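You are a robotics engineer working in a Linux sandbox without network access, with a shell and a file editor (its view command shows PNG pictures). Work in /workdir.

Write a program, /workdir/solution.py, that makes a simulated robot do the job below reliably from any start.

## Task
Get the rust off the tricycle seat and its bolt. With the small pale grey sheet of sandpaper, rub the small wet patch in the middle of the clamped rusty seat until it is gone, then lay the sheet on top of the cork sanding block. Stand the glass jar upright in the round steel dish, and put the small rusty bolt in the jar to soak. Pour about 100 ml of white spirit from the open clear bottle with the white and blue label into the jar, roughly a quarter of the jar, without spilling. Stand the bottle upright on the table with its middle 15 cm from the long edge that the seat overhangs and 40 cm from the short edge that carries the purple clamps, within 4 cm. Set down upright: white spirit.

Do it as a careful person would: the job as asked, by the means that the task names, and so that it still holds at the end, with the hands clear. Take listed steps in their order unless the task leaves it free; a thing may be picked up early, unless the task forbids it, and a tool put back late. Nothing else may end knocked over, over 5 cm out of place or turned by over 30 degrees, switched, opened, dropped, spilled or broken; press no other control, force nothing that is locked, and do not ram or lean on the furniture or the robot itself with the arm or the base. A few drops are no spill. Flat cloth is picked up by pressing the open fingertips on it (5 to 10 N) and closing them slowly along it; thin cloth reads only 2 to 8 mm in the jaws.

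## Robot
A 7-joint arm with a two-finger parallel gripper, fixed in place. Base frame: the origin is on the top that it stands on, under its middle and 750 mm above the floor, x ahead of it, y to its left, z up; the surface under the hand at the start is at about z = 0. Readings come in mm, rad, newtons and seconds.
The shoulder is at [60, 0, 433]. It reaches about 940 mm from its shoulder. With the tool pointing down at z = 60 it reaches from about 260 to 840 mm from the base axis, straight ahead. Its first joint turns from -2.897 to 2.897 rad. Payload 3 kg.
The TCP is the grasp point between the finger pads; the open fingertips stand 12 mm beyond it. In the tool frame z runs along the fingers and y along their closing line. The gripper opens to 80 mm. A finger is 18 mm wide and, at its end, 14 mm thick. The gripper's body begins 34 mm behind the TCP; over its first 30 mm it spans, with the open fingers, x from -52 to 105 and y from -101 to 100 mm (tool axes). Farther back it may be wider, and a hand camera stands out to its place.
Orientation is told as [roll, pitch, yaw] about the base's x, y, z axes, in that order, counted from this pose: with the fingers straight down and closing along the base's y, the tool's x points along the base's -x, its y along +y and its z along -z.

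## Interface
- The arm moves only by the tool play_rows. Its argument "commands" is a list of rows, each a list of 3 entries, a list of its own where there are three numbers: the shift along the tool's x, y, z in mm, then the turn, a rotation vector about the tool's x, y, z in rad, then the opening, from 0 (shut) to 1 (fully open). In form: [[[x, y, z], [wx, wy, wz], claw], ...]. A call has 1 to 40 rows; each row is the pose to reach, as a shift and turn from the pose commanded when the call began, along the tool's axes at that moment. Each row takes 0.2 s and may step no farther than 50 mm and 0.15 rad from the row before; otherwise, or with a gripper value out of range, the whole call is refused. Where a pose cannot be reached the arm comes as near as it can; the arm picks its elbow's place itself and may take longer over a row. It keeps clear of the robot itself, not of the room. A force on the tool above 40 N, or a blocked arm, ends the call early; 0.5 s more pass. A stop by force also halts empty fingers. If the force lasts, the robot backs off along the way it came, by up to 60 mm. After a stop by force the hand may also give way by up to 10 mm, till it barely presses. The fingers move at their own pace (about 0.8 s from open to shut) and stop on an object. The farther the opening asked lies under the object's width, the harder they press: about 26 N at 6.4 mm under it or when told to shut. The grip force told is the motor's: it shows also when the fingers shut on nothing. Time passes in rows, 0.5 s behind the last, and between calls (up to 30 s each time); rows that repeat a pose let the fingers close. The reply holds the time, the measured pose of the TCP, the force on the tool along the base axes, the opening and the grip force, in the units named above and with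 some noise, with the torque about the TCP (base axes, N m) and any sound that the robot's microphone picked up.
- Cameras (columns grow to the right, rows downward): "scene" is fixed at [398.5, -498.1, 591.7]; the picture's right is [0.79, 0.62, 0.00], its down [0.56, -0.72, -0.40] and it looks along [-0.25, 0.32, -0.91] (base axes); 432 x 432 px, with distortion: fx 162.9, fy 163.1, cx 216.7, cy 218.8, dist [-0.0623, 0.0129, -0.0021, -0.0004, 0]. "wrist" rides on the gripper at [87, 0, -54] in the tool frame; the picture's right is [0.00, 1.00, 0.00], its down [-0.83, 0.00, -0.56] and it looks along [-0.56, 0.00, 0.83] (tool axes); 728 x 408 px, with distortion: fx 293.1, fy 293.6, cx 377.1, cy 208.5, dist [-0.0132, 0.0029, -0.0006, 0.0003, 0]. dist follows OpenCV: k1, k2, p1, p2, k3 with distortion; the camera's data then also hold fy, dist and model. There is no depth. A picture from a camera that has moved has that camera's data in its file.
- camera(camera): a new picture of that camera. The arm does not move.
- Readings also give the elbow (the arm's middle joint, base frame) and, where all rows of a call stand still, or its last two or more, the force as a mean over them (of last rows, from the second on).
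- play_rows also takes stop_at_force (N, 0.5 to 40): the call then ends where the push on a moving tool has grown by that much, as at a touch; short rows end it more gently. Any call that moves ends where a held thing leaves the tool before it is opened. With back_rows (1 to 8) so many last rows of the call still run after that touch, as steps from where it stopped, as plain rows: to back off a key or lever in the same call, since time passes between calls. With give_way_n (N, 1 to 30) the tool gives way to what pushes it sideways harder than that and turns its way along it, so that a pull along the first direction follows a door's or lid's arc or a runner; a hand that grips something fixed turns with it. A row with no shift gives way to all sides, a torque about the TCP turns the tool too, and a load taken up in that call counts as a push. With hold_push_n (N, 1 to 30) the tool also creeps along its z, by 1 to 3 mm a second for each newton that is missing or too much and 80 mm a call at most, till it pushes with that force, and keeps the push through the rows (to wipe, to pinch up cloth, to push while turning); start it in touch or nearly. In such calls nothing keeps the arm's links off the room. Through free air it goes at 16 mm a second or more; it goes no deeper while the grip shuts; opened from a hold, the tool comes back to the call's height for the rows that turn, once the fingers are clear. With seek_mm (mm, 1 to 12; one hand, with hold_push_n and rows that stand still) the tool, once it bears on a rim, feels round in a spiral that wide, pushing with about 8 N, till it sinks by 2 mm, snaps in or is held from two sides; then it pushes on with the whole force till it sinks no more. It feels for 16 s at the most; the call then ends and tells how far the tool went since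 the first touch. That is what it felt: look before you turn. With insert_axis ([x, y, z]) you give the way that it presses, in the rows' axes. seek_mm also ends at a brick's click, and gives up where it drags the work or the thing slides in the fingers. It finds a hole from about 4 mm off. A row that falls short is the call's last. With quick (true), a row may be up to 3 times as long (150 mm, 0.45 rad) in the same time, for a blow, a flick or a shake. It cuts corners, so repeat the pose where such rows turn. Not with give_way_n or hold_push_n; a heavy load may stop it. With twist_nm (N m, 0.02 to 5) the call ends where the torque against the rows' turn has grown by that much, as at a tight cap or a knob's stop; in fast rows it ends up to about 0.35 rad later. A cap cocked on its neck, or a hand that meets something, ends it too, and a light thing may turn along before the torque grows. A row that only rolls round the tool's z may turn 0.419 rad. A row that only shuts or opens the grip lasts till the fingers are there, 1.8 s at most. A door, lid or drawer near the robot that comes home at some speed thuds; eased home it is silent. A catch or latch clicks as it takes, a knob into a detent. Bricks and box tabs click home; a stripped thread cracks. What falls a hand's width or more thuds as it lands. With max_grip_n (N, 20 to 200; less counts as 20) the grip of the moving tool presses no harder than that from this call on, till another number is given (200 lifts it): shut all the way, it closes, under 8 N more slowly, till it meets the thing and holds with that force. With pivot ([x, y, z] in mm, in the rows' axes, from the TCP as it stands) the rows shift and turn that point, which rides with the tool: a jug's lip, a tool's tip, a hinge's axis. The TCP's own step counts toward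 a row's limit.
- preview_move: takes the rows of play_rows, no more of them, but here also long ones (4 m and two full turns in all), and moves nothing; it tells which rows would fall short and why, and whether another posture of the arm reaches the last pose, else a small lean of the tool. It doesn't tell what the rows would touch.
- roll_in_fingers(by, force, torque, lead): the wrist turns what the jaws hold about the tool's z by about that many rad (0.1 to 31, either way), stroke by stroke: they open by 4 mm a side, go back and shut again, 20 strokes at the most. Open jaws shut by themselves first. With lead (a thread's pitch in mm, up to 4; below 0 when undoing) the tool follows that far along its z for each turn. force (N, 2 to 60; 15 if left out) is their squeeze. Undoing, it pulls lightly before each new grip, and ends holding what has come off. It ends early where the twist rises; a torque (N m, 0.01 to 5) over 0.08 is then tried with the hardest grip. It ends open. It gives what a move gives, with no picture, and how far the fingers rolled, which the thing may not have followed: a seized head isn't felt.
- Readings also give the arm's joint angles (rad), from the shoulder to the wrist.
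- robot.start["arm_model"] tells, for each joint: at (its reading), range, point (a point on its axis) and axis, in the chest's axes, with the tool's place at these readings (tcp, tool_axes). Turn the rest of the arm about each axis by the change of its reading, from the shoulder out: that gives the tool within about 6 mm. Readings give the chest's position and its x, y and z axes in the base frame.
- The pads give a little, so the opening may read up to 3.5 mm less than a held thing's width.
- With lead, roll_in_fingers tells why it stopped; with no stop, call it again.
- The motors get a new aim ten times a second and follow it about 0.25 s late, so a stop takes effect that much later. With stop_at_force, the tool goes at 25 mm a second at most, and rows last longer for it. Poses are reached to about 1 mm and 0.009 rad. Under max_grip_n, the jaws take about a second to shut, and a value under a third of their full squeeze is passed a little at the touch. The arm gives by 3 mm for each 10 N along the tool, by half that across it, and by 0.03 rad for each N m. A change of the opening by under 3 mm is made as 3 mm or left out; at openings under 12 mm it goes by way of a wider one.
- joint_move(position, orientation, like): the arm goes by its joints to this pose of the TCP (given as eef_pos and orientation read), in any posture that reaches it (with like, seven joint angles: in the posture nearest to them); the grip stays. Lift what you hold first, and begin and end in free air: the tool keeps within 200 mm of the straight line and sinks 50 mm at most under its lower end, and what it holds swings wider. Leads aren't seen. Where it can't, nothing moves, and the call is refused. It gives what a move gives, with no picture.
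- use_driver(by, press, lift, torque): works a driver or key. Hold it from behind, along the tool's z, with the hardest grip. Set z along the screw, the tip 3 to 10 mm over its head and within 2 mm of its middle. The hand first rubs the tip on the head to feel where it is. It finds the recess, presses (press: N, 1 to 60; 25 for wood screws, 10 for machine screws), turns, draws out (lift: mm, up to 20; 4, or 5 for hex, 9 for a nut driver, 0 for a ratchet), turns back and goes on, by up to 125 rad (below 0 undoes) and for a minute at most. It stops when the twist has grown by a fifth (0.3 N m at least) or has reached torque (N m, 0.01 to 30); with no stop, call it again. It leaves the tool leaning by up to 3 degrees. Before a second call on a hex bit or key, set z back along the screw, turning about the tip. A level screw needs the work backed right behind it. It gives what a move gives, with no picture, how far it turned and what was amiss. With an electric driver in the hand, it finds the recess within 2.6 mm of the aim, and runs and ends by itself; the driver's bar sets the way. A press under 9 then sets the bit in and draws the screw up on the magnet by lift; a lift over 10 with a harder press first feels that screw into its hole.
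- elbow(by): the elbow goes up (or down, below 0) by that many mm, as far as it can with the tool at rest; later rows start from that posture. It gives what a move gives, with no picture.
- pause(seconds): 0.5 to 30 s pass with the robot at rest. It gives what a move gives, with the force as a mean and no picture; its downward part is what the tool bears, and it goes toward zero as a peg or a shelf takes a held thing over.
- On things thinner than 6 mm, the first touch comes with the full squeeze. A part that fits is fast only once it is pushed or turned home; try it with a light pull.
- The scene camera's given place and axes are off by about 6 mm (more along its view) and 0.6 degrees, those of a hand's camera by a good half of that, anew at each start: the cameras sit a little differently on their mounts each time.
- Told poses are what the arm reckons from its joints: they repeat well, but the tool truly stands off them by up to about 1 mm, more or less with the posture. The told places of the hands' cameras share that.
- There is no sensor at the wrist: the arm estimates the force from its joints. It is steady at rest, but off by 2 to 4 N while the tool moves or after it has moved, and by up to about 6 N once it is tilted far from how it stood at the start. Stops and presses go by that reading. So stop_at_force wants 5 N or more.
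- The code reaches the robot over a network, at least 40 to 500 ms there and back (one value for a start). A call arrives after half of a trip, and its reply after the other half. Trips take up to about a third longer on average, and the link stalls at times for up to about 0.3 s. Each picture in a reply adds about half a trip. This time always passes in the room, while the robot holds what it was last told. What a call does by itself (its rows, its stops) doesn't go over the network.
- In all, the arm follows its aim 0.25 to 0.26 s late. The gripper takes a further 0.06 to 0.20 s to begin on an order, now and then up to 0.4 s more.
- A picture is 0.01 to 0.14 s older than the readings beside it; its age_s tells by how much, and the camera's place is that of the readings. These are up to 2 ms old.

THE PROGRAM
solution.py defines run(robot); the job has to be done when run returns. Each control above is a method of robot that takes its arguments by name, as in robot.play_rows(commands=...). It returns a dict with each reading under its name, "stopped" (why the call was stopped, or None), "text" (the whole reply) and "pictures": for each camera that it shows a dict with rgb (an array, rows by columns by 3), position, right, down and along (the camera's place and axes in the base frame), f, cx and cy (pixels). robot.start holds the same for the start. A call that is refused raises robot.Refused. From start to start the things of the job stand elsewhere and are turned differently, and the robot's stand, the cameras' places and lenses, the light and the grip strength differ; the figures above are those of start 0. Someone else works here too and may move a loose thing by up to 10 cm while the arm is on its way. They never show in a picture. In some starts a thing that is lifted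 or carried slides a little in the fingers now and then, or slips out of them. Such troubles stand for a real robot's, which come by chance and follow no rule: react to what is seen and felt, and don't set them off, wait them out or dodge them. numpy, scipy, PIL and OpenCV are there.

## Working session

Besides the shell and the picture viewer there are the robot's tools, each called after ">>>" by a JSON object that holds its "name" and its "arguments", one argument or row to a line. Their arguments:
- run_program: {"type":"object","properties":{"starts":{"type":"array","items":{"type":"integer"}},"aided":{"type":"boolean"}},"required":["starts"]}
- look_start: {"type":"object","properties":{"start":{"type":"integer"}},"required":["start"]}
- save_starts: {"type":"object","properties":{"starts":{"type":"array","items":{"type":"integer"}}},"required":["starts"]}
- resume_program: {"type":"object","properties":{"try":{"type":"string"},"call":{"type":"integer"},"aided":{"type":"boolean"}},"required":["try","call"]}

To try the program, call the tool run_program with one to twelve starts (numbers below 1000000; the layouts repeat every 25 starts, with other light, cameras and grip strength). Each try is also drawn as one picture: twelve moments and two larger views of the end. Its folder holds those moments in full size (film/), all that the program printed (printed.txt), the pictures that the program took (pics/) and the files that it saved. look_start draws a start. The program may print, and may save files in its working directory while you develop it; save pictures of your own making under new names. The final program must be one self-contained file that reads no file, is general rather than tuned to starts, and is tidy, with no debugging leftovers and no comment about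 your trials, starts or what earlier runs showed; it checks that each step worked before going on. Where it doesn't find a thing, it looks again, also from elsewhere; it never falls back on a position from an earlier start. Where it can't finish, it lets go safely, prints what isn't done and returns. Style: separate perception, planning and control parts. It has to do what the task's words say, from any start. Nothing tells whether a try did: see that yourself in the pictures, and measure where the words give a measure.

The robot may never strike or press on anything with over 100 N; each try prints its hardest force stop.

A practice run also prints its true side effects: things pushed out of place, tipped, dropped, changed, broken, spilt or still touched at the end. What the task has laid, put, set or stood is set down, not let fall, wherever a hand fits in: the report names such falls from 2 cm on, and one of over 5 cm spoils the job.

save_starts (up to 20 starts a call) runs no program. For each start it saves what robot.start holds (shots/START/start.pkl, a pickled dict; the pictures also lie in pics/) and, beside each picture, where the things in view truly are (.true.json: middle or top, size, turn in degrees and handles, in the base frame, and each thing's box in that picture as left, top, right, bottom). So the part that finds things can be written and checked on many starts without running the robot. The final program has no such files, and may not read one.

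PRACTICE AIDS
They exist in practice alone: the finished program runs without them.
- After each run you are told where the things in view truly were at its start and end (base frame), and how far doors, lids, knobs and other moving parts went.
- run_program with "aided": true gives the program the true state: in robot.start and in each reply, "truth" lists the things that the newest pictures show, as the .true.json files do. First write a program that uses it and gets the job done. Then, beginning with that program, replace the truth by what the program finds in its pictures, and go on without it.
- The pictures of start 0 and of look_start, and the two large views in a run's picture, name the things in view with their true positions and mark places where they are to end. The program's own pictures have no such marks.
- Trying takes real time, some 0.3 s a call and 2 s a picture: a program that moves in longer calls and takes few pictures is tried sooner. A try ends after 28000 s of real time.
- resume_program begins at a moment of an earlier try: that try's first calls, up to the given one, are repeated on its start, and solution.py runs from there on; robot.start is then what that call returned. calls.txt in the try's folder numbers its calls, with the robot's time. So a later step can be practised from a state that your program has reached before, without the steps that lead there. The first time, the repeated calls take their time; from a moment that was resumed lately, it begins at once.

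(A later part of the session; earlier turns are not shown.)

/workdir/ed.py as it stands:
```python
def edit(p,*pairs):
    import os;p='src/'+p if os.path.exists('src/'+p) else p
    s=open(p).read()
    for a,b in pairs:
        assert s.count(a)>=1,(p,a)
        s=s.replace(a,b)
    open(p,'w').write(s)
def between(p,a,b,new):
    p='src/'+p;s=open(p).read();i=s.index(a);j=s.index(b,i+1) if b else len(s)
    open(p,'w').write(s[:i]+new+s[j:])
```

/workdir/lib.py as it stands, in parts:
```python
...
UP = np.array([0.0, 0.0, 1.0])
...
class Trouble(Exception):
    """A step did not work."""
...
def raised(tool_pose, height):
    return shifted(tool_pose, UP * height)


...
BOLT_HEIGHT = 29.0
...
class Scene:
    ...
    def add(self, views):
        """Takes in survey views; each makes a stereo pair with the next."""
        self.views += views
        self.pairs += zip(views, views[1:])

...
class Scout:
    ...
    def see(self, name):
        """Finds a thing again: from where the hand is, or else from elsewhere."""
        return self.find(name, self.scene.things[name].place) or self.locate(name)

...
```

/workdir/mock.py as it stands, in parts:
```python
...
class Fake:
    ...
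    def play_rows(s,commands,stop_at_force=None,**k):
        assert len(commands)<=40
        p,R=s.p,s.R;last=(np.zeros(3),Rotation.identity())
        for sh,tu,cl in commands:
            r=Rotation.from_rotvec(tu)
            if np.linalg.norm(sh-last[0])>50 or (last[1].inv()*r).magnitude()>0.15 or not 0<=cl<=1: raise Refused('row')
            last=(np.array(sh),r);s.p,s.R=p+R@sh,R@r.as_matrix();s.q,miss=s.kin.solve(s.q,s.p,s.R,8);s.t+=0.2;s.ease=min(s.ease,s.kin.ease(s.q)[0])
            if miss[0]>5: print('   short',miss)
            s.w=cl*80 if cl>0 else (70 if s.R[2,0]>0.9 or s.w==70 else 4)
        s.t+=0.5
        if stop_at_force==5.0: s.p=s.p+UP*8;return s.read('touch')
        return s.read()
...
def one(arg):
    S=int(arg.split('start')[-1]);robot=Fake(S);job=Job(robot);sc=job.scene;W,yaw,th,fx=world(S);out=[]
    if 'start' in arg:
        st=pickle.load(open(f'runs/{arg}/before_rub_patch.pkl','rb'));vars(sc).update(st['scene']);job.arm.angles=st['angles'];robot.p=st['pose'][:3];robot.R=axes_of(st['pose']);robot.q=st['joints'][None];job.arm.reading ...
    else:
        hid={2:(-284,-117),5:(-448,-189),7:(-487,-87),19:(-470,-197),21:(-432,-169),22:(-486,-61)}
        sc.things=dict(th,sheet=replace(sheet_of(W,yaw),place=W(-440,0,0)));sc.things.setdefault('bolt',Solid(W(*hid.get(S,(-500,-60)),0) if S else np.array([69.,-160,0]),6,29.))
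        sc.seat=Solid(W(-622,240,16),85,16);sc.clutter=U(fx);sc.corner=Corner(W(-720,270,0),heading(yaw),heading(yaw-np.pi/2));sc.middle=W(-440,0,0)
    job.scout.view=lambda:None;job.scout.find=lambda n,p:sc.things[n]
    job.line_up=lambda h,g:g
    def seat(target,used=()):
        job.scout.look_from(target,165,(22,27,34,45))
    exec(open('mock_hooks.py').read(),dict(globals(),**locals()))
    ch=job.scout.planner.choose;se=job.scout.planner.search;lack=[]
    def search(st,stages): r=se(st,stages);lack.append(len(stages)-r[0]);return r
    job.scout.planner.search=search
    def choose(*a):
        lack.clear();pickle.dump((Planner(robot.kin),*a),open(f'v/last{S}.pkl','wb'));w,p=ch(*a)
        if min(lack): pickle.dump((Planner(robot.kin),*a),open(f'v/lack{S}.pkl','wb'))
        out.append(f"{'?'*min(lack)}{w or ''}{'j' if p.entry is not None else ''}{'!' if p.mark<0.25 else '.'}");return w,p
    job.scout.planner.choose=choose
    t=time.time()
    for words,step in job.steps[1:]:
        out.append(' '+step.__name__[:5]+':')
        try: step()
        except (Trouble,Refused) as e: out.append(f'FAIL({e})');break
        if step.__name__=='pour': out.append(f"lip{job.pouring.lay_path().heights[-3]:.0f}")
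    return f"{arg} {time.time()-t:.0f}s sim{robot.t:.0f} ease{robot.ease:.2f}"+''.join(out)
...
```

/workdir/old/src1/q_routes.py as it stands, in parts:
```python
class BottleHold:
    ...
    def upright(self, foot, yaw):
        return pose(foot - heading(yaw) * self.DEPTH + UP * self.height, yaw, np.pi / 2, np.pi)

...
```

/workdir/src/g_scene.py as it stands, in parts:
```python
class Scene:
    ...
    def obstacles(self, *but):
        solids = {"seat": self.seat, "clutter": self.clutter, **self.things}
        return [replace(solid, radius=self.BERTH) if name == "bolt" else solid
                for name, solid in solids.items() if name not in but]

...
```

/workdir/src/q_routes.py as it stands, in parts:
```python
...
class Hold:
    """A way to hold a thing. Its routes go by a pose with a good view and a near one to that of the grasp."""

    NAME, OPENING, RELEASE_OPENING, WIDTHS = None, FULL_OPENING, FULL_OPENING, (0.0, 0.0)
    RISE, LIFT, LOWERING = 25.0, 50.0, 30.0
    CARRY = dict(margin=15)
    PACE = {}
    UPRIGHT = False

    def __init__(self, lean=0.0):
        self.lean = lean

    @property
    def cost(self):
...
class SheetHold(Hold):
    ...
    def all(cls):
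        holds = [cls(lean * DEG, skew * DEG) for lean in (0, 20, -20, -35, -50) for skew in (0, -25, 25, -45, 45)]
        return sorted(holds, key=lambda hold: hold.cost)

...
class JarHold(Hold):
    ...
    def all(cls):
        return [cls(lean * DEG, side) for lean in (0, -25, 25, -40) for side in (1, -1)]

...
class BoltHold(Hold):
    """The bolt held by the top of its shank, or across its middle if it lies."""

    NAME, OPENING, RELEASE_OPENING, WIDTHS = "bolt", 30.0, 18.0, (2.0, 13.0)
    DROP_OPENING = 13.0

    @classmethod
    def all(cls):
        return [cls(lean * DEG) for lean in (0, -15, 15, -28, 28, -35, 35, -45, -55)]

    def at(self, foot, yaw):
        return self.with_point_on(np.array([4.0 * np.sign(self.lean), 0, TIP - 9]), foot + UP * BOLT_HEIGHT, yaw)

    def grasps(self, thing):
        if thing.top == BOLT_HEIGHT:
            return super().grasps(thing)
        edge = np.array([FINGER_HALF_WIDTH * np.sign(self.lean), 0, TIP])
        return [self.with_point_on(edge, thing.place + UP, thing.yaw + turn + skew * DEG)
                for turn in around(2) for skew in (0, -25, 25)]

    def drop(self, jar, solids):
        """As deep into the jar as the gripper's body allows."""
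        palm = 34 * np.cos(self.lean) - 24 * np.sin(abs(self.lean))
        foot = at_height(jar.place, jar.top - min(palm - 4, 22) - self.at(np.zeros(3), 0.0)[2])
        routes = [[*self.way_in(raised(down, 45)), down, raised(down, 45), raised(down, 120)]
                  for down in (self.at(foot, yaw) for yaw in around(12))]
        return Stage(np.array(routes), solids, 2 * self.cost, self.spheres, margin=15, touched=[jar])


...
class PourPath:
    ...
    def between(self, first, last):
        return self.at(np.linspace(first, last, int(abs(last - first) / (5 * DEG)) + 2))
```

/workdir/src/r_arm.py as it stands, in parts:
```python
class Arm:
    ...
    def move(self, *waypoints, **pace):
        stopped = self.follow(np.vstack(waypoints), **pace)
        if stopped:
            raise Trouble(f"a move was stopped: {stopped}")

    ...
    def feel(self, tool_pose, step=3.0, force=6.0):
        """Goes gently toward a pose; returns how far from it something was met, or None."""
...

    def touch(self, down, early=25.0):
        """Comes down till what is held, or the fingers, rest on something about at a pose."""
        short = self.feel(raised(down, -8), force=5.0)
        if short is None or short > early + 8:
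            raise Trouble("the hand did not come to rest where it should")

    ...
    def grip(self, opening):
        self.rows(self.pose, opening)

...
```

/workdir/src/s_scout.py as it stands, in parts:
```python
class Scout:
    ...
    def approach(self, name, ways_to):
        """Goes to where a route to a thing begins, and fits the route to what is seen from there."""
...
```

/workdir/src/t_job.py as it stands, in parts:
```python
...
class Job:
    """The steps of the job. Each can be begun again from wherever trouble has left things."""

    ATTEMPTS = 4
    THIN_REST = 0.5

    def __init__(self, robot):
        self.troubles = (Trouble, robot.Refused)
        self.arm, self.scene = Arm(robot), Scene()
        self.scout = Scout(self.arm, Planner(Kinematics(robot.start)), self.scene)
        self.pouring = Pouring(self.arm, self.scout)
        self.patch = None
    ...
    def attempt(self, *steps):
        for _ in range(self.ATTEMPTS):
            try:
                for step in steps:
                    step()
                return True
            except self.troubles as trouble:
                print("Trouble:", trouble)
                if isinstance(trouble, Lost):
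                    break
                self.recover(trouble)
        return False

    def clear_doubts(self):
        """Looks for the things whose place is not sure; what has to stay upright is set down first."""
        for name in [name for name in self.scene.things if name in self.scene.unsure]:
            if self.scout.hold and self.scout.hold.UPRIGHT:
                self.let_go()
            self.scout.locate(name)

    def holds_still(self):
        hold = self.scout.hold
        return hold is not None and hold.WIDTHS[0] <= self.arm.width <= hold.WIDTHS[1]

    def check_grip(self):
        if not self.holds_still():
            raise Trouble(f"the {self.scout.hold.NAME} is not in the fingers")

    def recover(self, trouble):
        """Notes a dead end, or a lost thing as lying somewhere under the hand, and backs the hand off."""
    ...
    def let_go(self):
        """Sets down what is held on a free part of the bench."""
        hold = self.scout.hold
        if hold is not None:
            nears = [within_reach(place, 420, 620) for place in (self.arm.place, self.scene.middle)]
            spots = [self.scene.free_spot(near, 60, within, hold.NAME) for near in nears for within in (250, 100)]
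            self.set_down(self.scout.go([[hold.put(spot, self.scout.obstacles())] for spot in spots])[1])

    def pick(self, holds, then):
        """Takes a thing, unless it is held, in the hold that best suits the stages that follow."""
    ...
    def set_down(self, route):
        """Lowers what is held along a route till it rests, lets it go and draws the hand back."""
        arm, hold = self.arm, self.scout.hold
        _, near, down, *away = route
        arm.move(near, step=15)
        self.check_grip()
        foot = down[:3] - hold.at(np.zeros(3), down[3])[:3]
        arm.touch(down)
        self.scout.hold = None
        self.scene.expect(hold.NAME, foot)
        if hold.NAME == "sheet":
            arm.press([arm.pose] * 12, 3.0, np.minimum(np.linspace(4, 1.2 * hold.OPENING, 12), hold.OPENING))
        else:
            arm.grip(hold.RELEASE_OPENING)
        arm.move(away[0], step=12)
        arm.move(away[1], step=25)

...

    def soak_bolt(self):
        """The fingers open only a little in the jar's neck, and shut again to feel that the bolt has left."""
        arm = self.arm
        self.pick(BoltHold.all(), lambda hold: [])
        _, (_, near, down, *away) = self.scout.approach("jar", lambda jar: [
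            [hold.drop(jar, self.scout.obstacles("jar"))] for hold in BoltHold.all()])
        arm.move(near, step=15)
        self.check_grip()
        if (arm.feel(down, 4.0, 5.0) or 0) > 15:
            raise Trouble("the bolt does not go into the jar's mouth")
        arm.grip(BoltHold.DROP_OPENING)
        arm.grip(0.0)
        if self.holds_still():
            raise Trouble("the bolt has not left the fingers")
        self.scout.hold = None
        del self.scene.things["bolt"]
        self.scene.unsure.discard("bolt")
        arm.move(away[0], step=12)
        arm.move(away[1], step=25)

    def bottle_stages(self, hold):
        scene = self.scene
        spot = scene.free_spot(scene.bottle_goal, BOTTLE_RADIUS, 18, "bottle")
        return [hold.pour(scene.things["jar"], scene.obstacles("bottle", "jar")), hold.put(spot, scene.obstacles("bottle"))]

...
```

```bash
cd /workdir; export OMP_NUM_THREADS=1 OPENBLAS_NUM_THREADS=1; python - <<'E'
from ed import *
between('t_job.py','    def soak_bolt','    def bottle_stages','''    def drop_bolt(self):
        """The fingers open only a little in the jar's neck, and shut again to feel that the bolt has left."""
        arm = self.arm
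        _, (_, near, down, *away) = self.scout.approach("jar", lambda jar: [
            [hold.drop(jar, self.scout.obstacles("jar"))] for hold in BoltHold.all()])
        arm.move(near, step=15)
        self.check_grip()
        if (arm.feel(down, 4.0, 5.0) or 0) > 15:
            raise Trouble("the bolt does not go into the jar's mouth")
        arm.grip(BoltHold.DROP_OPENING)
        arm.grip(0.0)
        if self.holds_still():
            raise Trouble("the bolt has not left the fingers")
        self.scout.hold = None
        del self.scene.things["bolt"]
        arm.move(away[0], step=12)
        arm.move(away[1], step=25)

    def soak_bolt(self):
        if "bolt" in self.scene.things:
            self.pick(BoltHold.all(), lambda hold: [])
            self.drop_bolt()
        self.scout.see("jar")

''')
edit('t_job.py',("        arm.touch(down)\n","        arm.touch(down, late=hold.SLACK)\n"),
('''        for _ in range(self.ATTEMPTS):
            try:
                for step in steps:''','''        for count in range(self.ATTEMPTS):
            try:
                for step in steps:'''),
("                self.recover(trouble)\n","                self.recover(trouble)\n                if count and isinstance(trouble, NoWay) and self.scout.hold:\n                    self.scene.unsure.add(self.scout.hold.NAME)\n"),
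("    ATTEMPTS = 4","    ATTEMPTS = 5"),
('''        """Looks for the things whose place is not sure; what has to stay upright is set down first."""
        for name in [name for name in self.scene.things if name in self.scene.unsure]:
            if self.scout.hold and self.scout.hold.UPRIGHT:
                self.let_go()
''','''        """Looks for the things in doubt; what is held is set down first if it is one, or has to stay upright."""
        for name in [name for name in self.scene.things if name in self.scene.unsure]:
            if self.scout.hold and (self.scout.hold.UPRIGHT or self.scout.hold.NAME == name):
                self.let_go()
'''))
edit('r_arm.py',('''    def touch(self, down, early=25.0):''','''    def touch(self, down, early=25.0, late=8.0):'''),
("self.feel(raised(down, -8), force=5.0)","self.feel(raised(down, -late), force=5.0)"),("short > early + 8","short > early + late"))
edit('q_routes.py',("    RISE, LIFT, LOWERING = 25.0, 50.0, 30.0\n","    RISE, LIFT, LOWERING, SLACK = 25.0, 50.0, 30.0, 8.0\n"),("    DROP_OPENING = 13.0\n","    DROP_OPENING, SLACK = 13.0, BOLT_HEIGHT\n"))
edit('mock.py',("(70 if s.R[2,0]>0.9 or s.w==70 else 4)","(70 if s.R[2,0]>0.9 or s.w==70 else 0 if abs(s.w-13)<0.01 or s.w==0 else 4)"),("s.p=s.p+UP*8;","s.p=s.p+UP*(8 if abs(s.w-4)>0 or not isinstance(s.job.scout.hold,BoltHold) else 5);"),
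("job=Job(robot);sc=job.scene;W","job=robot.job=Job(robot);sc=job.scene;W"))
E
python build.py; python mock.py 041_start4 041_start15;  python nw.py v/lack4.pkl 1 | cut -c1-170
```

```text
041_start4 47s sim105 ease0.93 rub_p:.j..j. lay_s:j! stand:.?4.FAIL(there is no clear way for the arm)
041_start15 44s sim211 ease0.32 rub_p:.2... lay_s:. stand:.2.. soak_:j.. pour:j..lip131 stand:.
here [504.1  348.9  142.     3.66   0.     0.  ] [-0.19  0.81  0.83  2.07 -0.96  0.71 -2.37] rate [1.]
way 0 lean 0 feasible routes [] best -inf
     11 -1.13 leg2 1/2 miss 13 ease -0.26 clear -28 base [-2.86, -0.23, 2.29, 2.98, -1.79, -0.16, -1.65]
     10 -1.15 leg2 1/2 miss 15 ease -0.24 clear -26 base [-2.86, -0.22, 2.3, 2.98, -1.93, -0.15, -1.24]
way 1 lean 0 feasible routes [] best -inf
     20 -1.17 leg2 1/2 miss 17 ease -0.13 clear -24 base [-2.86, -0.17, 2.36, 2.99, -2.08, -0.1, -3.65]
     21 -1.18 leg2 1/2 miss 18 ease -0.19 clear -1 Clutter [-2.86, -0.2, 2.42, 2.92, -2.28, -0.13, -3.65]
way 2 lean -25 feasible routes [] best -inf
     5 -4.05 leg1 1/6 miss 0 ease 0.72 clear -29 Clutter [2.24, 1.46, -1.24, 2.82, 1.41, 1.24, -1.78]
     5 -4.05 leg1 1/6 miss 0 ease 0.69 clear -29 Clutter [-0.98, -1.24, 1.9, 2.83, 1.31, 1.04, -1.75]
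way 3 lean -25 feasible routes [] best -inf
     2 -4.33 leg2 2/2 miss 0 ease 0.74 clear -32 Clutter [1.43, -1.1, -1.95, 2.82, -1.54, 1.39, 0.47]
     2 -4.33 leg2 2/2 miss 0 ease 0.74 clear -32 Clutter [-1.71, 1.11, 1.2, 2.82, -1.54, 1.4, 0.47]
way 4 lean 25 feasible routes [] best -inf
     11 -5.51 leg2 1/2 miss 0 ease 0.47 clear -41 Clutter [-2.02, 0.99, 1.25, 2.9, -1.3, 1.18, -2.26]
     12 -5.85 leg3 2/2 miss 0 ease 0.59 clear -44 Clutter [-2.04, 1.34, 1.29, 2.86, -1.46, 1.58, -2.36]
way 5 lean 25 feasible routes [] best -inf
     13 -4.31 leg1 1/5 miss 0 ease 0.68 clear -31 Clutter [1.49, -0.46, -1.8, 2.83, -0.9, 0.88, -2.83]
     13 -4.31 leg1 1/5 miss 0 ease 0.68 clear -31 Clutter [-1.65, 0.45, 1.34, 2.83, -0.89, 0.88, -2.83]
way 6 lean -40 feasible routes [] best -inf
     5 -1.0 leg0 1/1 miss 0 ease 1.28 clear -5 Clutter [-1.26, -0.84, 1.99, 2.65, 0.48, 0.8, -1.13]
     5 -1.08 leg1 6/7 miss 8 ease 0.00 clear -8 base [2.0, 0.35, -1.35, 3.04, -0.19, 0.59, -0.55]
way 7 lean -40 feasible routes [] best -inf
     4 -5.0 leg1 7/7 miss 0 ease 0.72 clear -37 Clutter [-1.22, 0.45, 1.26, 2.82, -1.12, 1.16, 0.07]
     4 -5.0 leg1 7/7 miss 0 ease 0.70 clear -37 Clutter [2.05, 1.25, -1.18, 2.83, 1.07, 1.09, -1.47]
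```

>>> {"name": "run_program", "arguments": {
  "starts": [104,112,100,115,121],
  "aided": true
}}

```text
start 104: the program ran to its end; ended at 608 s after 217 calls; force stops 0; side effects: white spirit broken; picture: runs/042_start104/film.png
truly, at the start (base frame, mm): sandpaper middle [219.0, 318.0, 1.0], its own corners [[173.0, 324.0, 0.0], [245.0, 280.0, 0.0], [265.0, 312.0, 0.0], [194.0, 357.0, 0.0]], 100% lying open; sanding block middle [505.0, 350.0, 15.0], turned -40.0 degrees; glass jar middle [59.0, 293.0, 50.0], turned 114.0 degrees; steel parts dish middle [249.0, -7.0, 21.0], turned -148.0 degrees; rusty bolt middle [268.0, 339.0, 15.0], turned -3.0 degrees; white spirit bottle middle [368.0, 373.0, 122.0], turned 39.0 degrees; work table top [530.0, 7.0, 0.0], turned -45.0 degrees; side bar clamp middle [86.0, 574.0, -112.0], turned -32.0 degrees; tricycle seat middle [243.0, 597.0, 8.0], turned -45.0 degrees; side clamp release lever middle [53.0, 594.0, -40.0], turned to -0.0 degrees (shut 0.0, open 12.0)
truly, at the end (base frame, mm): sandpaper middle [505.0, 352.0, 35.0], its own corners [[465.0, 363.0, 35.0], [520.0, 314.0, 35.0], [544.0, 343.0, 36.0], [491.0, 391.0, 36.0]], 99% lying open; sanding block middle [505.0, 349.0, 15.0], turned -40.0 degrees; glass jar middle [263.0, -5.0, 64.0], turned 28.0 degrees; steel parts dish middle [249.0, -7.0, 21.0], turned -148.0 degrees; white spirit bottle middle [344.0, 372.0, 122.0], turned 38.0 degrees; work table top [530.0, 7.0, 0.0], turned -45.0 degrees; tricycle seat middle [243.0, 597.0, 8.0], turned -45.0 degrees; lamp head middle [570.0, 159.0, 218.0], turned to 0.0 degrees (shut -30.0, open 30.0); lamp button middle [558.0, 172.0, 145.0], slid to -0.0 (shut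 0.0, open 4.0); side bar clamp middle [86.0, 574.0, -112.0], turned -32.0 degrees; cordless drill gear slider middle [451.0, 16.0, 238.0], slid to 0.0 (shut 0.0, open 14.0); work lamp middle [575.0, 154.0, 142.0], turned 133.0 degrees; cordless drill reversing slider middle [447.0, 24.0, 158.0], slid to 0.0 (shut 0.0, open 6.0); cordless drill middle [458.0, 9.0, 146.0], turned -45.0 degrees; corner bar clamp middle [198.0, 694.0, -112.0], turned -43.0 degrees; side clamp release lever middle [53.0, 594.0, -40.0], turned to -0.0 degrees (shut 0.0, open 12.0)
truly, parts that move: side clamp release lever turns from 0 (shut) to 12 (open) degrees: -0 at the start, -0 to -0 on the way, -0 at the end; cordless drill gear slider slides from 0 (shut) to 14 (open) mm: 0 at the start, 0 to 0 on the way, 0 at the end; lamp head turns from -30 (shut) to 30 (open) degrees: 0 at the start, 0 to 0 on the way, 0 at the end; lamp button slides from 0 (shut) to 4 (open) mm: -0 at the start, -0 to -0 on the way, -0 at the end; cordless drill wire brush turns from 0 (shut) to 360 (open) degrees: 0 at the start, 0 to 0 on the way, 0 at the end; corner clamp release lever turns from 0 (shut) to 12 (open) degrees: -0 at the start, -0 to -0 on the way, -0 at the end; side clamp jaw slides from 0 (shut) to 195 (open) mm: 45.6 at the start, 45.6 to 45.6 on the way, 45.6 at the end; corner clamp jaw slides from 0 (shut) to 195 (open) mm: 45.6 at the start, 45.6 to 45.6 on the way, 45.6 at the end
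Trouble: there is no clear way for the arm
Trouble: there is no clear way for the arm
Trouble: there is no clear way for the arm
Trouble: there is no clear way for the arm
Trouble: there is no clear way for the arm
Not done: pouring the white spirit into the jar; standing the bottle at its place

start 112: the program ran to its end; ended at 709 s after 244 calls; force stops 0; side effects: none; picture: runs/042_start112/film.png
truly, at the start (base frame, mm): sandpaper middle [380.0, 70.0, 1.0], its own corners [[352.0, 107.0, 0.0], [371.0, 25.0, 0.0], [408.0, 33.0, 0.0], [389.0, 115.0, 0.0]], 100% lying open; sanding block middle [470.0, 56.0, 15.0], turned 13.0 degrees; glass jar middle [107.0, 275.0, 50.0], turned -153.0 degrees; steel parts dish middle [168.0, -203.0, 21.0], turned -82.0 degrees; white spirit bottle middle [498.0, -163.0, 122.0], turned -175.0 degrees; work table top [380.0, -370.0, 0.0], turned -90.0 degrees; lamp head middle [515.0, -291.0, 218.0], turned to 0.0 degrees (shut -30.0, open 30.0); lamp button middle [516.0, -274.0, 145.0], slid to -0.0 (shut 0.0, open 4.0); cordless drill middle [330.0, -318.0, 146.0], turned -90.0 degrees; work lamp middle [515.0, -298.0, 142.0], turned 88.0 degrees; grey primer can cap middle [588.0, -405.0, 186.0], turned -80.0 degrees; cordless drill wire brush middle [330.0, -463.0, 202.0], turned to 0.0 degrees (shut 0.0, open 360.0); red paint can cap middle [592.0, -490.0, 186.0], turned -105.0 degrees; battery pack middle [515.0, -298.0, 28.0], turned 88.0 degrees; grey primer spray can middle [588.0, -405.0, 90.0], turned -80.0 degrees; battery pack middle [330.0, -290.0, 28.0], turned -90.0 degrees
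truly, at the end (base frame, mm): sandpaper middle [472.0, 51.0, 35.0], its own corners [[441.0, 22.0, 34.0], [512.0, 41.0, 35.0], [505.0, 78.0, 36.0], [431.0, 59.0, 35.0]], 100% lying open; sanding block middle [470.0, 56.0, 15.0], turned 13.0 degrees; white spirit bottle middle [480.0, -47.0, 122.0], turned -138.0 degrees; work table top [380.0, -370.0, 0.0], turned -90.0 degrees; lamp head middle [515.0, -291.0, 218.0], turned to 0.0 degrees (shut -30.0, open 30.0); lamp button middle [516.0, -274.0, 145.0], slid to -0.0 (shut 0.0, open 4.0); cordless drill reversing slider middle [333.0, -299.0, 158.0], slid to 0.0 (shut 0.0, open 6.0); cordless drill middle [330.0, -318.0, 146.0], turned -90.0 degrees; work lamp middle [515.0, -298.0, 142.0], turned 88.0 degrees; battery pack middle [515.0, -298.0, 28.0], turned 88.0 degrees; battery pack middle [330.0, -290.0, 28.0], turned -90.0 degrees; grey primer can cap middle [588.0, -405.0, 186.0], turned -80.0 degrees; tricycle seat middle [594.0, 250.0, 8.0], turned -90.0 degrees; wing nut middle [455.0, -382.0, 28.0], turned -90.0 degrees
truly, parts that move: lamp head turns from -30 (shut) to 30 (open) degrees: 0 at the start, 0 to 0 on the way, 0 at the end; lamp button slides from 0 (shut) to 4 (open) mm: -0 at the start, -0 to -0 on the way, -0 at the end; cordless drill wire brush turns from 0 (shut) to 360 (open) degrees: 0 at the start, 0 to 0 on the way, 0 at the end; cordless drill gear slider slides from 0 (shut) to 14 (open) mm: 0 at the start, 0 to 0 on the way, 0 at the end; cordless drill reversing slider slides from 0 (shut) to 6 (open) mm: 0 at the start, 0 to 0 on the way, 0 at the end; cordless drill trigger slides from 0 (shut) to 9 (open) mm: -0 at the start, -0 to -0 on the way, -0 at the end; side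 clamp release lever turns from 0 (shut) to 12 (open) degrees: -0 at the start, -0 to -0 on the way, -0 at the end; corner clamp release lever turns from 0 (shut) to 12 (open) degrees: -0 at the start, -0 to -0 on the way, -0 at the end
Trouble: there is no clear way for the arm
Trouble: there is no clear way for the arm
The job is done.

start 100: the program ran to its end; ended at 499 s after 194 calls; force stops 0; side effects: none; picture: runs/042_start100/film.png
truly, at the start (base frame, mm): sandpaper middle [354.0, -184.0, 1.0], its own corners [[360.0, -138.0, 0.0], [315.0, -209.0, 0.0], [347.0, -229.0, 0.0], [392.0, -158.0, 0.0]], 100% lying open; sanding block middle [455.0, -281.0, 15.0], turned -117.0 degrees; glass jar middle [332.0, 158.0, 50.0], turned -11.0 degrees; steel parts dish middle [156.0, -243.0, 21.0], turned 32.0 degrees; white spirit bottle middle [367.0, -418.0, 122.0], turned 123.0 degrees; lamp head middle [194.0, -535.0, 218.0], turned to 0.0 degrees (shut -30.0, open 30.0); lamp button middle [207.0, -523.0, 145.0], slid to -0.0 (shut 0.0, open 4.0); grey primer can cap middle [165.0, -667.0, 186.0], turned -125.0 degrees; work lamp middle [189.0, -539.0, 142.0], turned 43.0 degrees; cordless drill middle [44.0, -423.0, 146.0], turned -135.0 degrees; red paint can cap middle [108.0, -730.0, 186.0], turned -150.0 degrees; grey primer spray can middle [165.0, -667.0, 90.0], turned -125.0 degrees; battery pack middle [189.0, -539.0, 28.0], turned 43.0 degrees; red paint spray can middle [108.0, -730.0, 90.0], turned -150.0 degrees; battery pack middle [64.0, -403.0, 28.0], turned -135.0 degrees; tricycle step plate middle [39.0, -605.0, 14.0], turned -135.0 degrees
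truly, at the end (base frame, mm): sandpaper middle [447.0, -287.0, 34.0], its own corners [[447.0, -246.0, 30.0], [414.0, -310.0, 30.0], [449.0, -327.0, 30.0], [480.0, -264.0, 30.0]], 97% lying open; sanding block middle [455.0, -281.0, 15.0], turned -117.0 degrees; glass jar middle [154.0, -244.0, 64.0], turned -4.0 degrees; steel parts dish middle [156.0, -243.0, 21.0], turned 32.0 degrees; white spirit bottle middle [355.0, -350.0, 122.0], turned 165.0 degrees; work table top [43.0, -495.0, 0.0], turned -135.0 degrees; lamp head middle [194.0, -535.0, 218.0], turned to 0.0 degrees (shut -30.0, open 30.0); lamp button middle [207.0, -523.0, 145.0], slid to -0.0 (shut 0.0, open 4.0); cordless drill gear slider middle [51.0, -416.0, 238.0], slid to 0.0 (shut 0.0, open 14.0); work lamp middle [189.0, -539.0, 142.0], turned 43.0 degrees; cordless drill reversing slider middle [59.0, -412.0, 158.0], slid to 0.0 (shut 0.0, open 6.0); tricycle seat middle [632.0, -208.0, 8.0], turned -135.0 degrees; cordless drill middle [44.0, -423.0, 146.0], turned -135.0 degrees; battery pack middle [189.0, -539.0, 28.0], turned 43.0 degrees; battery pack middle [64.0, -403.0, 28.0], turned -135.0 degrees; side bar clamp middle [610.0, -51.0, -112.0], turned -122.0 degrees
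truly, parts that move: lamp head turns from -30 (shut) to 30 (open) degrees: 0 at the start, 0 to 0 on the way, 0 at the end; lamp button slides from 0 (shut) to 4 (open) mm: -0 at the start, -0 to -0 on the way, -0 at the end; cordless drill gear slider slides from 0 (shut) to 14 (open) mm: 0 at the start, 0 to 0 on the way, 0 at the end; cordless drill reversing slider slides from 0 (shut) to 6 (open) mm: 0 at the start, 0 to 0 on the way, 0 at the end; cordless drill trigger slides from 0 (shut) to 9 (open) mm: -0 at the start, -0 to -0 on the way, -0 at the end; cordless drill wire brush turns from 0 (shut) to 360 (open) degrees: 0 at the start, 0 to 0 on the way, 0 at the end; corner clamp release lever turns from 0 (shut) to 12 (open) degrees: -0 at the start, -0 to -0 on the way, -0 at the end; side clamp release lever turns from 0 (shut) to 12 (open) degrees: -0 at the start, -0 to -0 on the way, -0 at the end
Trouble: it found no way there; nothing moved
The job is done.

start 115: the program ran to its end; ended at 591 s after 206 calls; force stops 0; side effects: none; picture: runs/042_start115/film.png
truly, at the start (base frame, mm): sandpaper middle [380.0, 370.0, 1.0], its own corners [[352.0, 407.0, 0.0], [371.0, 325.0, 0.0], [408.0, 333.0, 0.0], [389.0, 415.0, 0.0]], 100% lying open; sanding block middle [500.0, 373.0, 15.0], turned -31.0 degrees; glass jar middle [153.0, 281.0, 50.0], turned 100.0 degrees; steel parts dish middle [319.0, 196.0, 21.0], turned -79.0 degrees; rusty bolt middle [298.0, 395.0, 15.0], turned -125.0 degrees; white spirit bottle middle [540.0, 224.0, 122.0], turned -142.0 degrees; work table top [380.0, -70.0, 0.0], turned -90.0 degrees
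truly, at the end (base frame, mm): sandpaper middle [497.0, 371.0, 34.0], its own corners [[457.0, 367.0, 33.0], [517.0, 337.0, 34.0], [538.0, 369.0, 33.0], [470.0, 403.0, 34.0]], 100% lying open; sanding block middle [500.0, 373.0, 15.0], turned -31.0 degrees; white spirit bottle middle [501.0, 249.0, 122.0], turned -145.0 degrees; work table top [380.0, -70.0, 0.0], turned -90.0 degrees; lamp head middle [515.0, 9.0, 218.0], turned to 0.0 degrees (shut -30.0, open 30.0); lamp button middle [516.0, 26.0, 145.0], slid to -0.0 (shut 0.0, open 4.0); cordless drill gear slider middle [330.0, -8.0, 238.0], slid to 0.0 (shut 0.0, open 14.0); cordless drill reversing slider middle [333.0, 1.0, 158.0], slid to 0.0 (shut 0.0, open 6.0); cordless drill middle [330.0, -18.0, 146.0], turned -90.0 degrees; work lamp middle [515.0, 2.0, 142.0], turned 88.0 degrees; battery pack middle [515.0, 2.0, 28.0], turned 88.0 degrees; battery pack middle [330.0, 10.0, 28.0], turned -90.0 degrees; tricycle seat middle [594.0, 550.0, 8.0], turned -90.0 degrees; grey primer can cap middle [588.0, -105.0, 186.0], turned -80.0 degrees
truly, parts that move: lamp head turns from -30 (shut) to 30 (open) degrees: 0 at the start, 0 to 0 on the way, 0 at the end; lamp button slides from 0 (shut) to 4 (open) mm: -0 at the start, -0 to -0 on the way, -0 at the end; cordless drill reversing slider slides from 0 (shut) to 6 (open) mm: 0 at the start, 0 to 0 on the way, 0 at the end; side clamp release lever turns from 0 (shut) to 12 (open) degrees: -0 at the start, -0 to -0 on the way, -0 at the end; corner clamp release lever turns from 0 (shut) to 12 (open) degrees: -0 at the start, -0 to -0 on the way, -0 at the end; side clamp jaw slides from 0 (shut) to 195 (open) mm: 45.6 at the start, 45.6 to 45.6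 on the way, 45.6 at the end; corner clamp jaw slides from 0 (shut) to 195 (open) mm: 45.6 at the start, 45.6 to 45.6 on the way, 45.6 at the end; side clamp trigger turns from 0 (shut) to 17 (open) degrees: -0 at the start, -0 to -0 on the way, -0 at the end
Trouble: a move was stopped: stopped in row 3: the held thing left the tool; the commanded pose is now the measured one
Trouble: the jar is not in the fingers
The job is done.

start 121: the program ran to its end; ended at 265 s after 104 calls; force stops 0; side effects: none; picture: runs/042_start121/film.png
truly, at the start (base frame, mm): sandpaper middle [361.0, 177.0, 1.0], its own corners [[315.0, 183.0, 0.0], [386.0, 138.0, 0.0], [406.0, 171.0, 0.0], [335.0, 215.0, 0.0]], 100% lying open; sanding block middle [445.0, 265.0, 15.0], turned 137.0 degrees; glass jar middle [302.0, 101.0, 50.0], turned -144.0 degrees; steel parts dish middle [358.0, -168.0, 21.0], turned 118.0 degrees; white spirit bottle middle [649.0, 147.0, 122.0], turned 171.0 degrees; work table top [672.0, -134.0, 0.0], turned -45.0 degrees; tricycle seat middle [385.0, 455.0, 8.0], turned -45.0 degrees; side bar clamp middle [228.0, 433.0, -112.0], turned -32.0 degrees; corner bar clamp middle [339.0, 552.0, -112.0], turned -43.0 degrees
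truly, at the end (base frame, mm): sandpaper middle [361.0, 177.0, 1.0], its own corners [[315.0, 183.0, 0.0], [386.0, 138.0, 0.0], [406.0, 171.0, 0.0], [335.0, 215.0, 0.0]], 100% lying open; sanding block middle [445.0, 265.0, 15.0], turned 137.0 degrees; glass jar middle [302.0, 101.0, 50.0], turned -144.0 degrees; steel parts dish middle [358.0, -168.0, 21.0], turned 118.0 degrees; white spirit bottle middle [649.0, 147.0, 122.0], turned 171.0 degrees; work table top [672.0, -134.0, 0.0], turned -45.0 degrees; tricycle seat middle [385.0, 455.0, 8.0], turned -45.0 degrees; side bar clamp middle [228.0, 433.0, -112.0], turned -32.0 degrees; corner bar clamp middle [339.0, 552.0, -112.0], turned -43.0 degrees; side clamp jaw middle [199.0, 450.0, -72.0], slid to 45.6 (shut 0.0, open 195.0); corner clamp release lever middle [311.0, 579.0, -40.0], turned to -0.0 degrees (shut 0.0, open 12.0); corner clamp jaw middle [315.0, 575.0, -72.0], slid to 45.6 (shut 0.0, open 195.0)
truly, parts that move: cordless drill gear slider slides from 0 (shut) to 14 (open) mm: 0 at the start, 0 to 0 on the way, 0 at the end; cordless drill reversing slider slides from 0 (shut) to 6 (open) mm: 0 at the start, 0 to 0 on the way, 0 at the end; lamp head turns from -30 (shut) to 30 (open) degrees: 0 at the start, 0 to 0 on the way, 0 at the end; lamp button slides from 0 (shut) to 4 (open) mm: -0 at the start, -0 to -0 on the way, -0 at the end; cordless drill wire brush turns from 0 (shut) to 360 (open) degrees: 0 at the start, 0 to 0 on the way, 0 at the end; corner clamp jaw slides from 0 (shut) to 195 (open) mm: 45.6 at the start, 45.6 to 45.6 on the way, 45.6 at the end; side clamp jaw slides from 0 (shut) to 195 (open) mm: 45.6 at the start, 45.6 to 45.6 on the way, 45.6 at the end;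 corner clamp release lever turns from 0 (shut) to 12 (open) degrees: -0 at the start, -0 to -0 on the way, -0 at the end
Trouble: the bolt is not to be seen
Not done: rubbing the wet patch off the seat; laying the sheet on the block; standing the jar in the dish; putting the bolt in the jar; pouring the white spirit into the jar; standing the bottle at its place
```

```bash
cd /workdir
for s in 104 121; do echo "=== $s"; cut -c1-190 runs/042_start$s/dev.txt | uniq | tail -60; done
```

```text
=== 104
build True 43s goal [-320.9  121.1] seat [-632.1  237.3] mount [-3.6  2.4  0.2  0.1 -0.1  0.1] [0.56, 0.78, 0.53, 0.81, 0.77, 0.92] ['1.0', '0.7', '0.7', '0.4', '0.7', '0.4'] 
build True 53s goal [-320.9  120.5] seat [-632.8  237.8] mount [-3.5  2.2 -0.   0.1 -0.1  0.1] [0.57, 0.83, 0.52, 0.74, 0.77, 0.93] ['1.0', '0.7', '0.7', '2.4', '0.7', '0.4'] 
== survey True t 112.2
#26 patch [-618.5  239.7] 1108 0.38
  plan approach way0 J mark 0.87 lean 0 9s
#27 look sheet [-440.2   -0.7    0. ] [0.98] err 0.8
  touch 1.8 w 49.9
held sheet w 2.1 grip 42.2 t 178.6
  touch 2.2 w 2.1
#28 rest 0.43 [-620.1  237.2]
== rub_patch True t 229.5
held sheet w 2.1 grip 41.8 t 229.5
  plan approach way0 J mark 0.21 lean 0 0s
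#29 look block [-260.7  226.4    0. ] [1.5] err 1.6
  touch 2.6 w 2.1
#30 look sheet [-266.1  224.6   30. ] [0.6, 1.03] err 4.5
== lay_sheet True t 249.8
  plan approach way2 J mark 0.67 lean -25 18s
#31 look jar [-535.6 -131.6    0. ] [0.86] err 0.8
held jar w 5.1 grip 41.9 t 293.2
  plan approach way0  mark 0.24 lean -25 0s
#32 look dish [-189.2 -209.3    0. ] [0.92] err 0.8
  touch 3.0 w 4.5
#33 look jar [-180.5 -197.1   14. ] [0.2, 0.89] err 0.9
== stand_jar True t 315.4
  plan approach way1  mark 0.84 lean -15 1s
#34 look bolt [-420.    48.5    0. ] [0.93] err 1.0
held bolt w 5.0 grip 42.4 t 334.0
  plan approach way3 J mark -0.96 lean -28 3s
#35 look jar [-180.5 -197.1   14. ] [0.18, 0.91] err 0.9
#36 look jar [-180.5 -197.1   14. ] [0.21, 0.78] err 0.1
== soak_bolt True t 357.1
  plan approach way0 J mark 1.15 lean 90 13s
#37 look bottle [-373.9  143.3    0. ] [0.86] err 1.0
held bottle w 66.9 grip 37.0 t 390.7
  choose raised NoWay('there is no clear way for the arm') in pour/go
held bottle w 66.9 grip 36.4 t 394.0
  choose raised NoWay('there is no clear way for the arm') in pour/go
  touch 0.1 w 66.9
#39 look bottle [-376.5  138.6    0. ] [0.59] err 1.2
  plan approach way0  mark 1.37 lean 90 14s
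#40 look bottle [-377.4  136.     0. ] [0.81] err 2.6
held bottle w 66.4 grip 38.1 t 461.1
  choose raised NoWay('there is no clear way for the arm') in pour/go
  touch -0.2 w 66.4
#42 look bottle [-381.5  134.2    0. ] [0.57] err 0.6
  plan approach way0  mark 1.36 lean 90 13s
#43 look bottle [-381.5  132.4    0. ] [0.82] err 1.2
held bottle w 65.8 grip 39.7 t 526.6
  choose raised NoWay('there is no clear way for the arm') in pour/go
  touch -0.3 w 65.8
#45 look bottle [-385.4  130.5    0. ] [0.54] err 0.9
  plan approach way0  mark 1.35 lean 90 13s
#46 look bottle [-387.2  128.7    0. ] [0.82] err 1.7
held bottle w 65.3 grip 40.3 t 593.3
  choose raised NoWay('there is no clear way for the arm') in pour/go
== pour False t 596.4
  touch 0.0 w 65.3
== let_go True t 607.7
MB 582 cpu 211
=== 121
middle [-353.5   64.3    0. ] [0.85, 0.52]
build True 41s goal [-320.4  121.6] seat [-632.9  239.2] mount [ 0.8 -1.9  4.7 -0.2 -0.   0. ] [0.5, 0.82, 0.51, 0.89, 0.72, 0.67] ['2.1', '2.8', '0.7', '1.3', '1.7', '311.6'] {'bolt'}
build True 54s goal [-319.7  120.8] seat [-634.   239.4] mount [ 0.7 -2.1  4.9 -0.2 -0.   0. ] [0.57, 0.84, 0.54, 0.94, 0.75, 0.66] ['2.1', '1.8', '0.7', '1.2', '1.7', '424.1'] {'bolt'}
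== survey True t 106.6
  plan look_from way1 J mark -0.09 lean 14 1s
#26 look bolt None [0.7] 
  plan look_from way1  mark -0.75 lean 14 1s
#27 look bolt None [0.7] 
  plan look_from way1 J mark -0.15 lean 14 1s
#40 look bolt None [0.67, 0.69] 
#41 look bolt None [0.66, 0.65] 
#42 look bolt None [0.68, 0.69] 
#43 look bolt None [0.64, 0.65] 
#44 look bolt None [0.64, 0.65] 
== rub_patch False t 265.2
== let_go True t 265.2
MB 535 cpu 143
```

```bash
cd /workdir; for s in 112 100 115; do echo "=== $s"; cut -c1-170 runs/042_start$s/dev.txt | uniq | grep -v "^middle\|^==\|touch\|left" | tail -n +2; done
```

```text
=== 112
build True 52s goal [-316.7  117.2] seat [-630.2  241.6] mount [-0.4  2.1  2.2 -0.1  0.1 -0.1] [0.55, 0.8, 0.43, 1.14, 0.81, 0.93] ['2.6', '1.2', '1.5', '3.3', '2.5', '1.
#26 patch [-617.2  239.2] 1111 0.5
#27 look sheet [-438.2   -0.5    0. ] [1.11, 0.37, 0.0] err 1.9
held sheet w 2.1 grip 39.4 t 199.0
#28 rest 0.40 [-615.7  240.7]
held sheet w 2.1 grip 38.9 t 245.3
#29 look block [-418.2   89.5    0. ] [1.54] err 7.8
#30 look sheet [-419.4   87.    30. ] [0.61, 1.02, 0.26] err 5.3
  plan make_room way3  mark 0.64 lean -28 2s
  plan approach way2 J mark 0.63 lean -25 13s
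#31 look jar [-643.2 -274.3    0. ] [0.86] err 2.2
held jar w 5.0 grip 39.5 t 315.7
#32 look dish [-167. -213.    0.] [0.97] err 1.1
#33 look jar [-153.1 -203.8   14. ] [0.19, 0.82] err 0.2
  plan approach way3  mark 0.61 lean -28 2s
#34 look bolt [-398.6 -118.6    0. ] [0.87] err 0.7
held bolt w 5.0 grip 39.6 t 362.6
  plan approach way3  mark -0.13 lean -28 2s
#35 look jar [-151.8 -203.8   14. ] [0.27, 0.85] err 1.2
#36 look jar [-151.8 -202.5   14. ] [0.29, 0.75] err 0.6
  plan approach way0 J mark 1.14 lean 90 9s
#37 look bottle [-204.4  117.     0. ] [0.72] err 2.8
held bottle w 68.5 grip 34.6 t 417.4
  choose raised NoWay('there is no clear way for the arm') in pour/go
held bottle w 68.5 grip 34.2 t 421.1
  choose raised NoWay('there is no clear way for the arm') in pour/go
#39 look bottle [-260.7  121.2    0. ] [0.59] err 1.3
  plan approach way0  mark 1.31 lean 90 14s
#40 look bottle [-259.4  120.     0. ] [0.88] err 2.7
held bottle w 67.8 grip 35.1 t 494.2
  SHORT 6 0.03 pour/gauge/tip/move/follow 24 [] [-1.02, 0.56, -0.54, 2.41, 0.62, 1.92, -0.09] [-0.9, 0.94, -0.78, 2.42, 0.55, 1.87, 0.78] [-0.91, 0.95, -0.78, 2.43, 0.56,
#45 gauge [265.0, 0.37] [17.3 -0.5  4.6] [0.3 3.2] w 65.7 tilt 88.0 true (array([20.5,  0.2, 13.2]), 86)
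#48 gauge [175.0, 0.54] [16.4 -1.1  3.7] [0.1 3.5] w 65.3 tilt 80.9 true (array([19.6, -0.3, 13.9]), 80)
#51 gauge [177.5, 0.51] [16.7 -1.1  2.8] [0.4 3.1] w 65.3 tilt 81.2 true (array([19.7, -0.4, 13.9]), 81)
#54 gauge [172.5, 0.6] [16.2 -1.1  3.7] [0.5 3.2] w 65.3 tilt 81.2 true (array([20. ,  0.2, 14.2]), 81)
#57 gauge [172.5, 0.52] [16.2 -1.3  3.5] [0.5 2.8] w 65.3 tilt 81.2 true (array([19.8, -0.1, 14. ]), 81)
#60 gauge [165.0, 0.48] [16.4 -1.   2.7] [0.5 3. ] w 65.1 tilt 81.2 true (array([19.5,  0.2, 13.9]), 81)
held bottle w 65.1 grip 33.6 t 674.1
  plan stand_bottle way0  mark -0.35 lean 93 0s
#61 look bottle [-321.7   98.5    0. ] [0.68] err 2.0
MB 581 cpu 191
=== 100
build True 54s goal [-318.8  118.9] seat [-637.4  234.8] mount [-0.6  0.8 -6.7 -0.1  0.3 -0.2] [0.57, 0.83, 0.4, 1.09, 0.69, 0.89] ['1.2', '1.6', '0.3', '3.1', '2.0', '0.
#26 patch [-617.1  239.8] 1069 0.5
#27 look sheet [-439.3   -0.4    0. ] [0.96, 0.39] err 0.8
held sheet w 2.2 grip 19.8 t 176.3
held sheet w 2.2 grip 19.8 t 181.0
#28 rest 0.42 [-615.2  244.8]
held sheet w 2.2 grip 19.5 t 226.2
#29 look block [-441.1  135.7    0. ] [1.52] err 4.6
#30 look sheet [-431.4  145.5   30. ] [0.74, 0.88, 0.55] err 7.0
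  choose raised NoWay('there is no clear way for the arm') in stand_jar/make_room/can_go
  plan approach way5  mark -0.17 lean -35 4s
#31 look bolt [-255.5 -217.8    0. ] [0.87] err 0.7
held bolt w 5.2 grip 19.9 t 275.0
  plan let_go way3  mark 1.23 lean -35 2s
#32 look bolt [-362.7   39.7    0. ] [0.94] err 1.7
  plan approach way3  mark 0.72 lean -25 14s
#33 look jar [-665.6 -258.5    0. ] [0.86] err 1.3
held jar w 5.8 grip 20.1 t 321.6
#34 look dish [-258.1  -98.5    0. ] [1.02] err 0.3
#35 look jar [-255.5  -99.4   14. ] [0.35, 0.79] err 0.8
#36 look bolt [-363.    40.4    0. ] [0.94] err 1.3
held bolt w 5.0 grip 19.1 t 351.8
  plan approach way3  mark 0.15 lean -28 1s
#37 look jar [-256.4 -100.3   14. ] [0.33, 0.86] err 1.3
#38 look jar [-255.5  -99.4   14. ] [0.36, 0.77] err 0.8
  plan approach way0 J mark 1.15 lean 90 10s
#39 look bottle [-282.9  173.7    0. ] [0.74] err 1.3
held bottle w 70.0 grip 19.0 t 398.1
#44 gauge [142.5, 0.64] [19.8  0.1  8.9] [-0.5 -1.2] w 69.8 tilt 88.0 true (array([21.7, -0.2,  6.7]), 88)
#47 gauge [87.5, 0.79] [22.4  0.2  9.7] [-0.2 -1.3] w 69.8 tilt 85.4 true (array([24.2, -0.4,  6.9]), 86)
#50 gauge [45.0, 0.79] [22.7  0.   9.5] [-0.2 -1.4] w 69.8 tilt 85.8 true (array([24.1,  0.1,  7.3]), 86)
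held bottle w 69.5 grip 18.3 t 481.3
#51 look bottle [-322.3  117.1    0. ] [0.83] err 1.4
MB 582 cpu 179
=== 115
build True 53s goal [-317.6  119.2] seat [-634.1  237.9] mount [ 0.5  1.3  6.6  0.1  0.4 -0.3] [0.55, 0.82, 0.53, 1.05, 0.82, 0.93] ['0.9', '2.4', '2.7', '3.8', '1.6', '1
#26 patch [-614.7  238.7] 1036 0.55
  plan approach way2 J mark 0.66 lean -20 17s
#27 look sheet [-438.6   -0.8    0. ] [1.09, 0.14, 0.0] err 1.6
held sheet w 2.1 grip 28.0 t 208.7
#28 rest 0.30 [-614.9  240.3]
held sheet w 2.3 grip 27.4 t 261.7
#29 look block [-441.1  118.     0. ] [1.37] err 2.8
#30 look sheet [-443.6  109.2   30. ] [0.4, 0.96, 0.3] err 8.2
  plan approach way2  mark 0.99 lean -25 4s
#31 look jar [-349.9 -227.     0. ] [0.84, 0.24] err 1.2
held jar w 5.3 grip 27.7 t 309.6
#32 look jar [-357.  -231.8    0. ] [0.66, 0.22] err 2.1
  plan approach way2  mark 0.79 lean -25 7s
#33 look jar [-358.2 -233.1    0. ] [0.85, 0.22] err 1.4
  pick raised Trouble('the jar is not in the fingers') in stand_jar
#34 look jar [-393.6 -153.7    0. ] [0.67, 0.2] err 1.5
  plan approach way1  mark 1.04 lean 0 8s
#35 look jar [-393.6 -153.7    0. ] [0.84, 0.24] err 1.5
held jar w 5.3 grip 28.3 t 391.8
#36 look dish [-264.9  -59.5    0. ] [0.95] err 1.9
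#37 look jar [-266.1  -58.3   14. ] [0.29, 0.83] err 1.9
#38 look bolt [-463.9  -82.     0. ] [0.93] err 1.1
held bolt w 5.1 grip 27.9 t 425.2
#39 look jar [-264.9  -58.3   14. ] [0.34, 0.79] err 2.7
#40 look jar [-266.1  -58.3   14. ] [0.3, 0.76] err 1.9
  plan approach way0 J mark 1.10 lean 90 11s
#41 look bottle [-293.6  158.     0. ] [0.78] err 2.1
held bottle w 69.9 grip 27.8 t 480.1
#46 gauge [140.0, 0.9] [19.2 -0.6 10.7] [-0.4  0.6] w 69.5 tilt 88.0 true (array([19.7, -2.1,  9.6]), 88)
#49 gauge [77.5, 0.94] [19.3 -0.8 10.9] [-0.5  0.6] w 69.2 tilt 85.6 true (array([19.6, -2.1,  9.2]), 85)
#52 gauge [45.0, 0.8] [19.2 -0.7 10.9] [-0.5  0.8] w 69.2 tilt 86.0 true (array([19.3, -1.1,  9.9]), 86)
held bottle w 69.2 grip 25.5 t 572.6
#53 look bottle [-318.9  119.2    0. ] [0.76] err 1.8
MB 582 cpu 189
```

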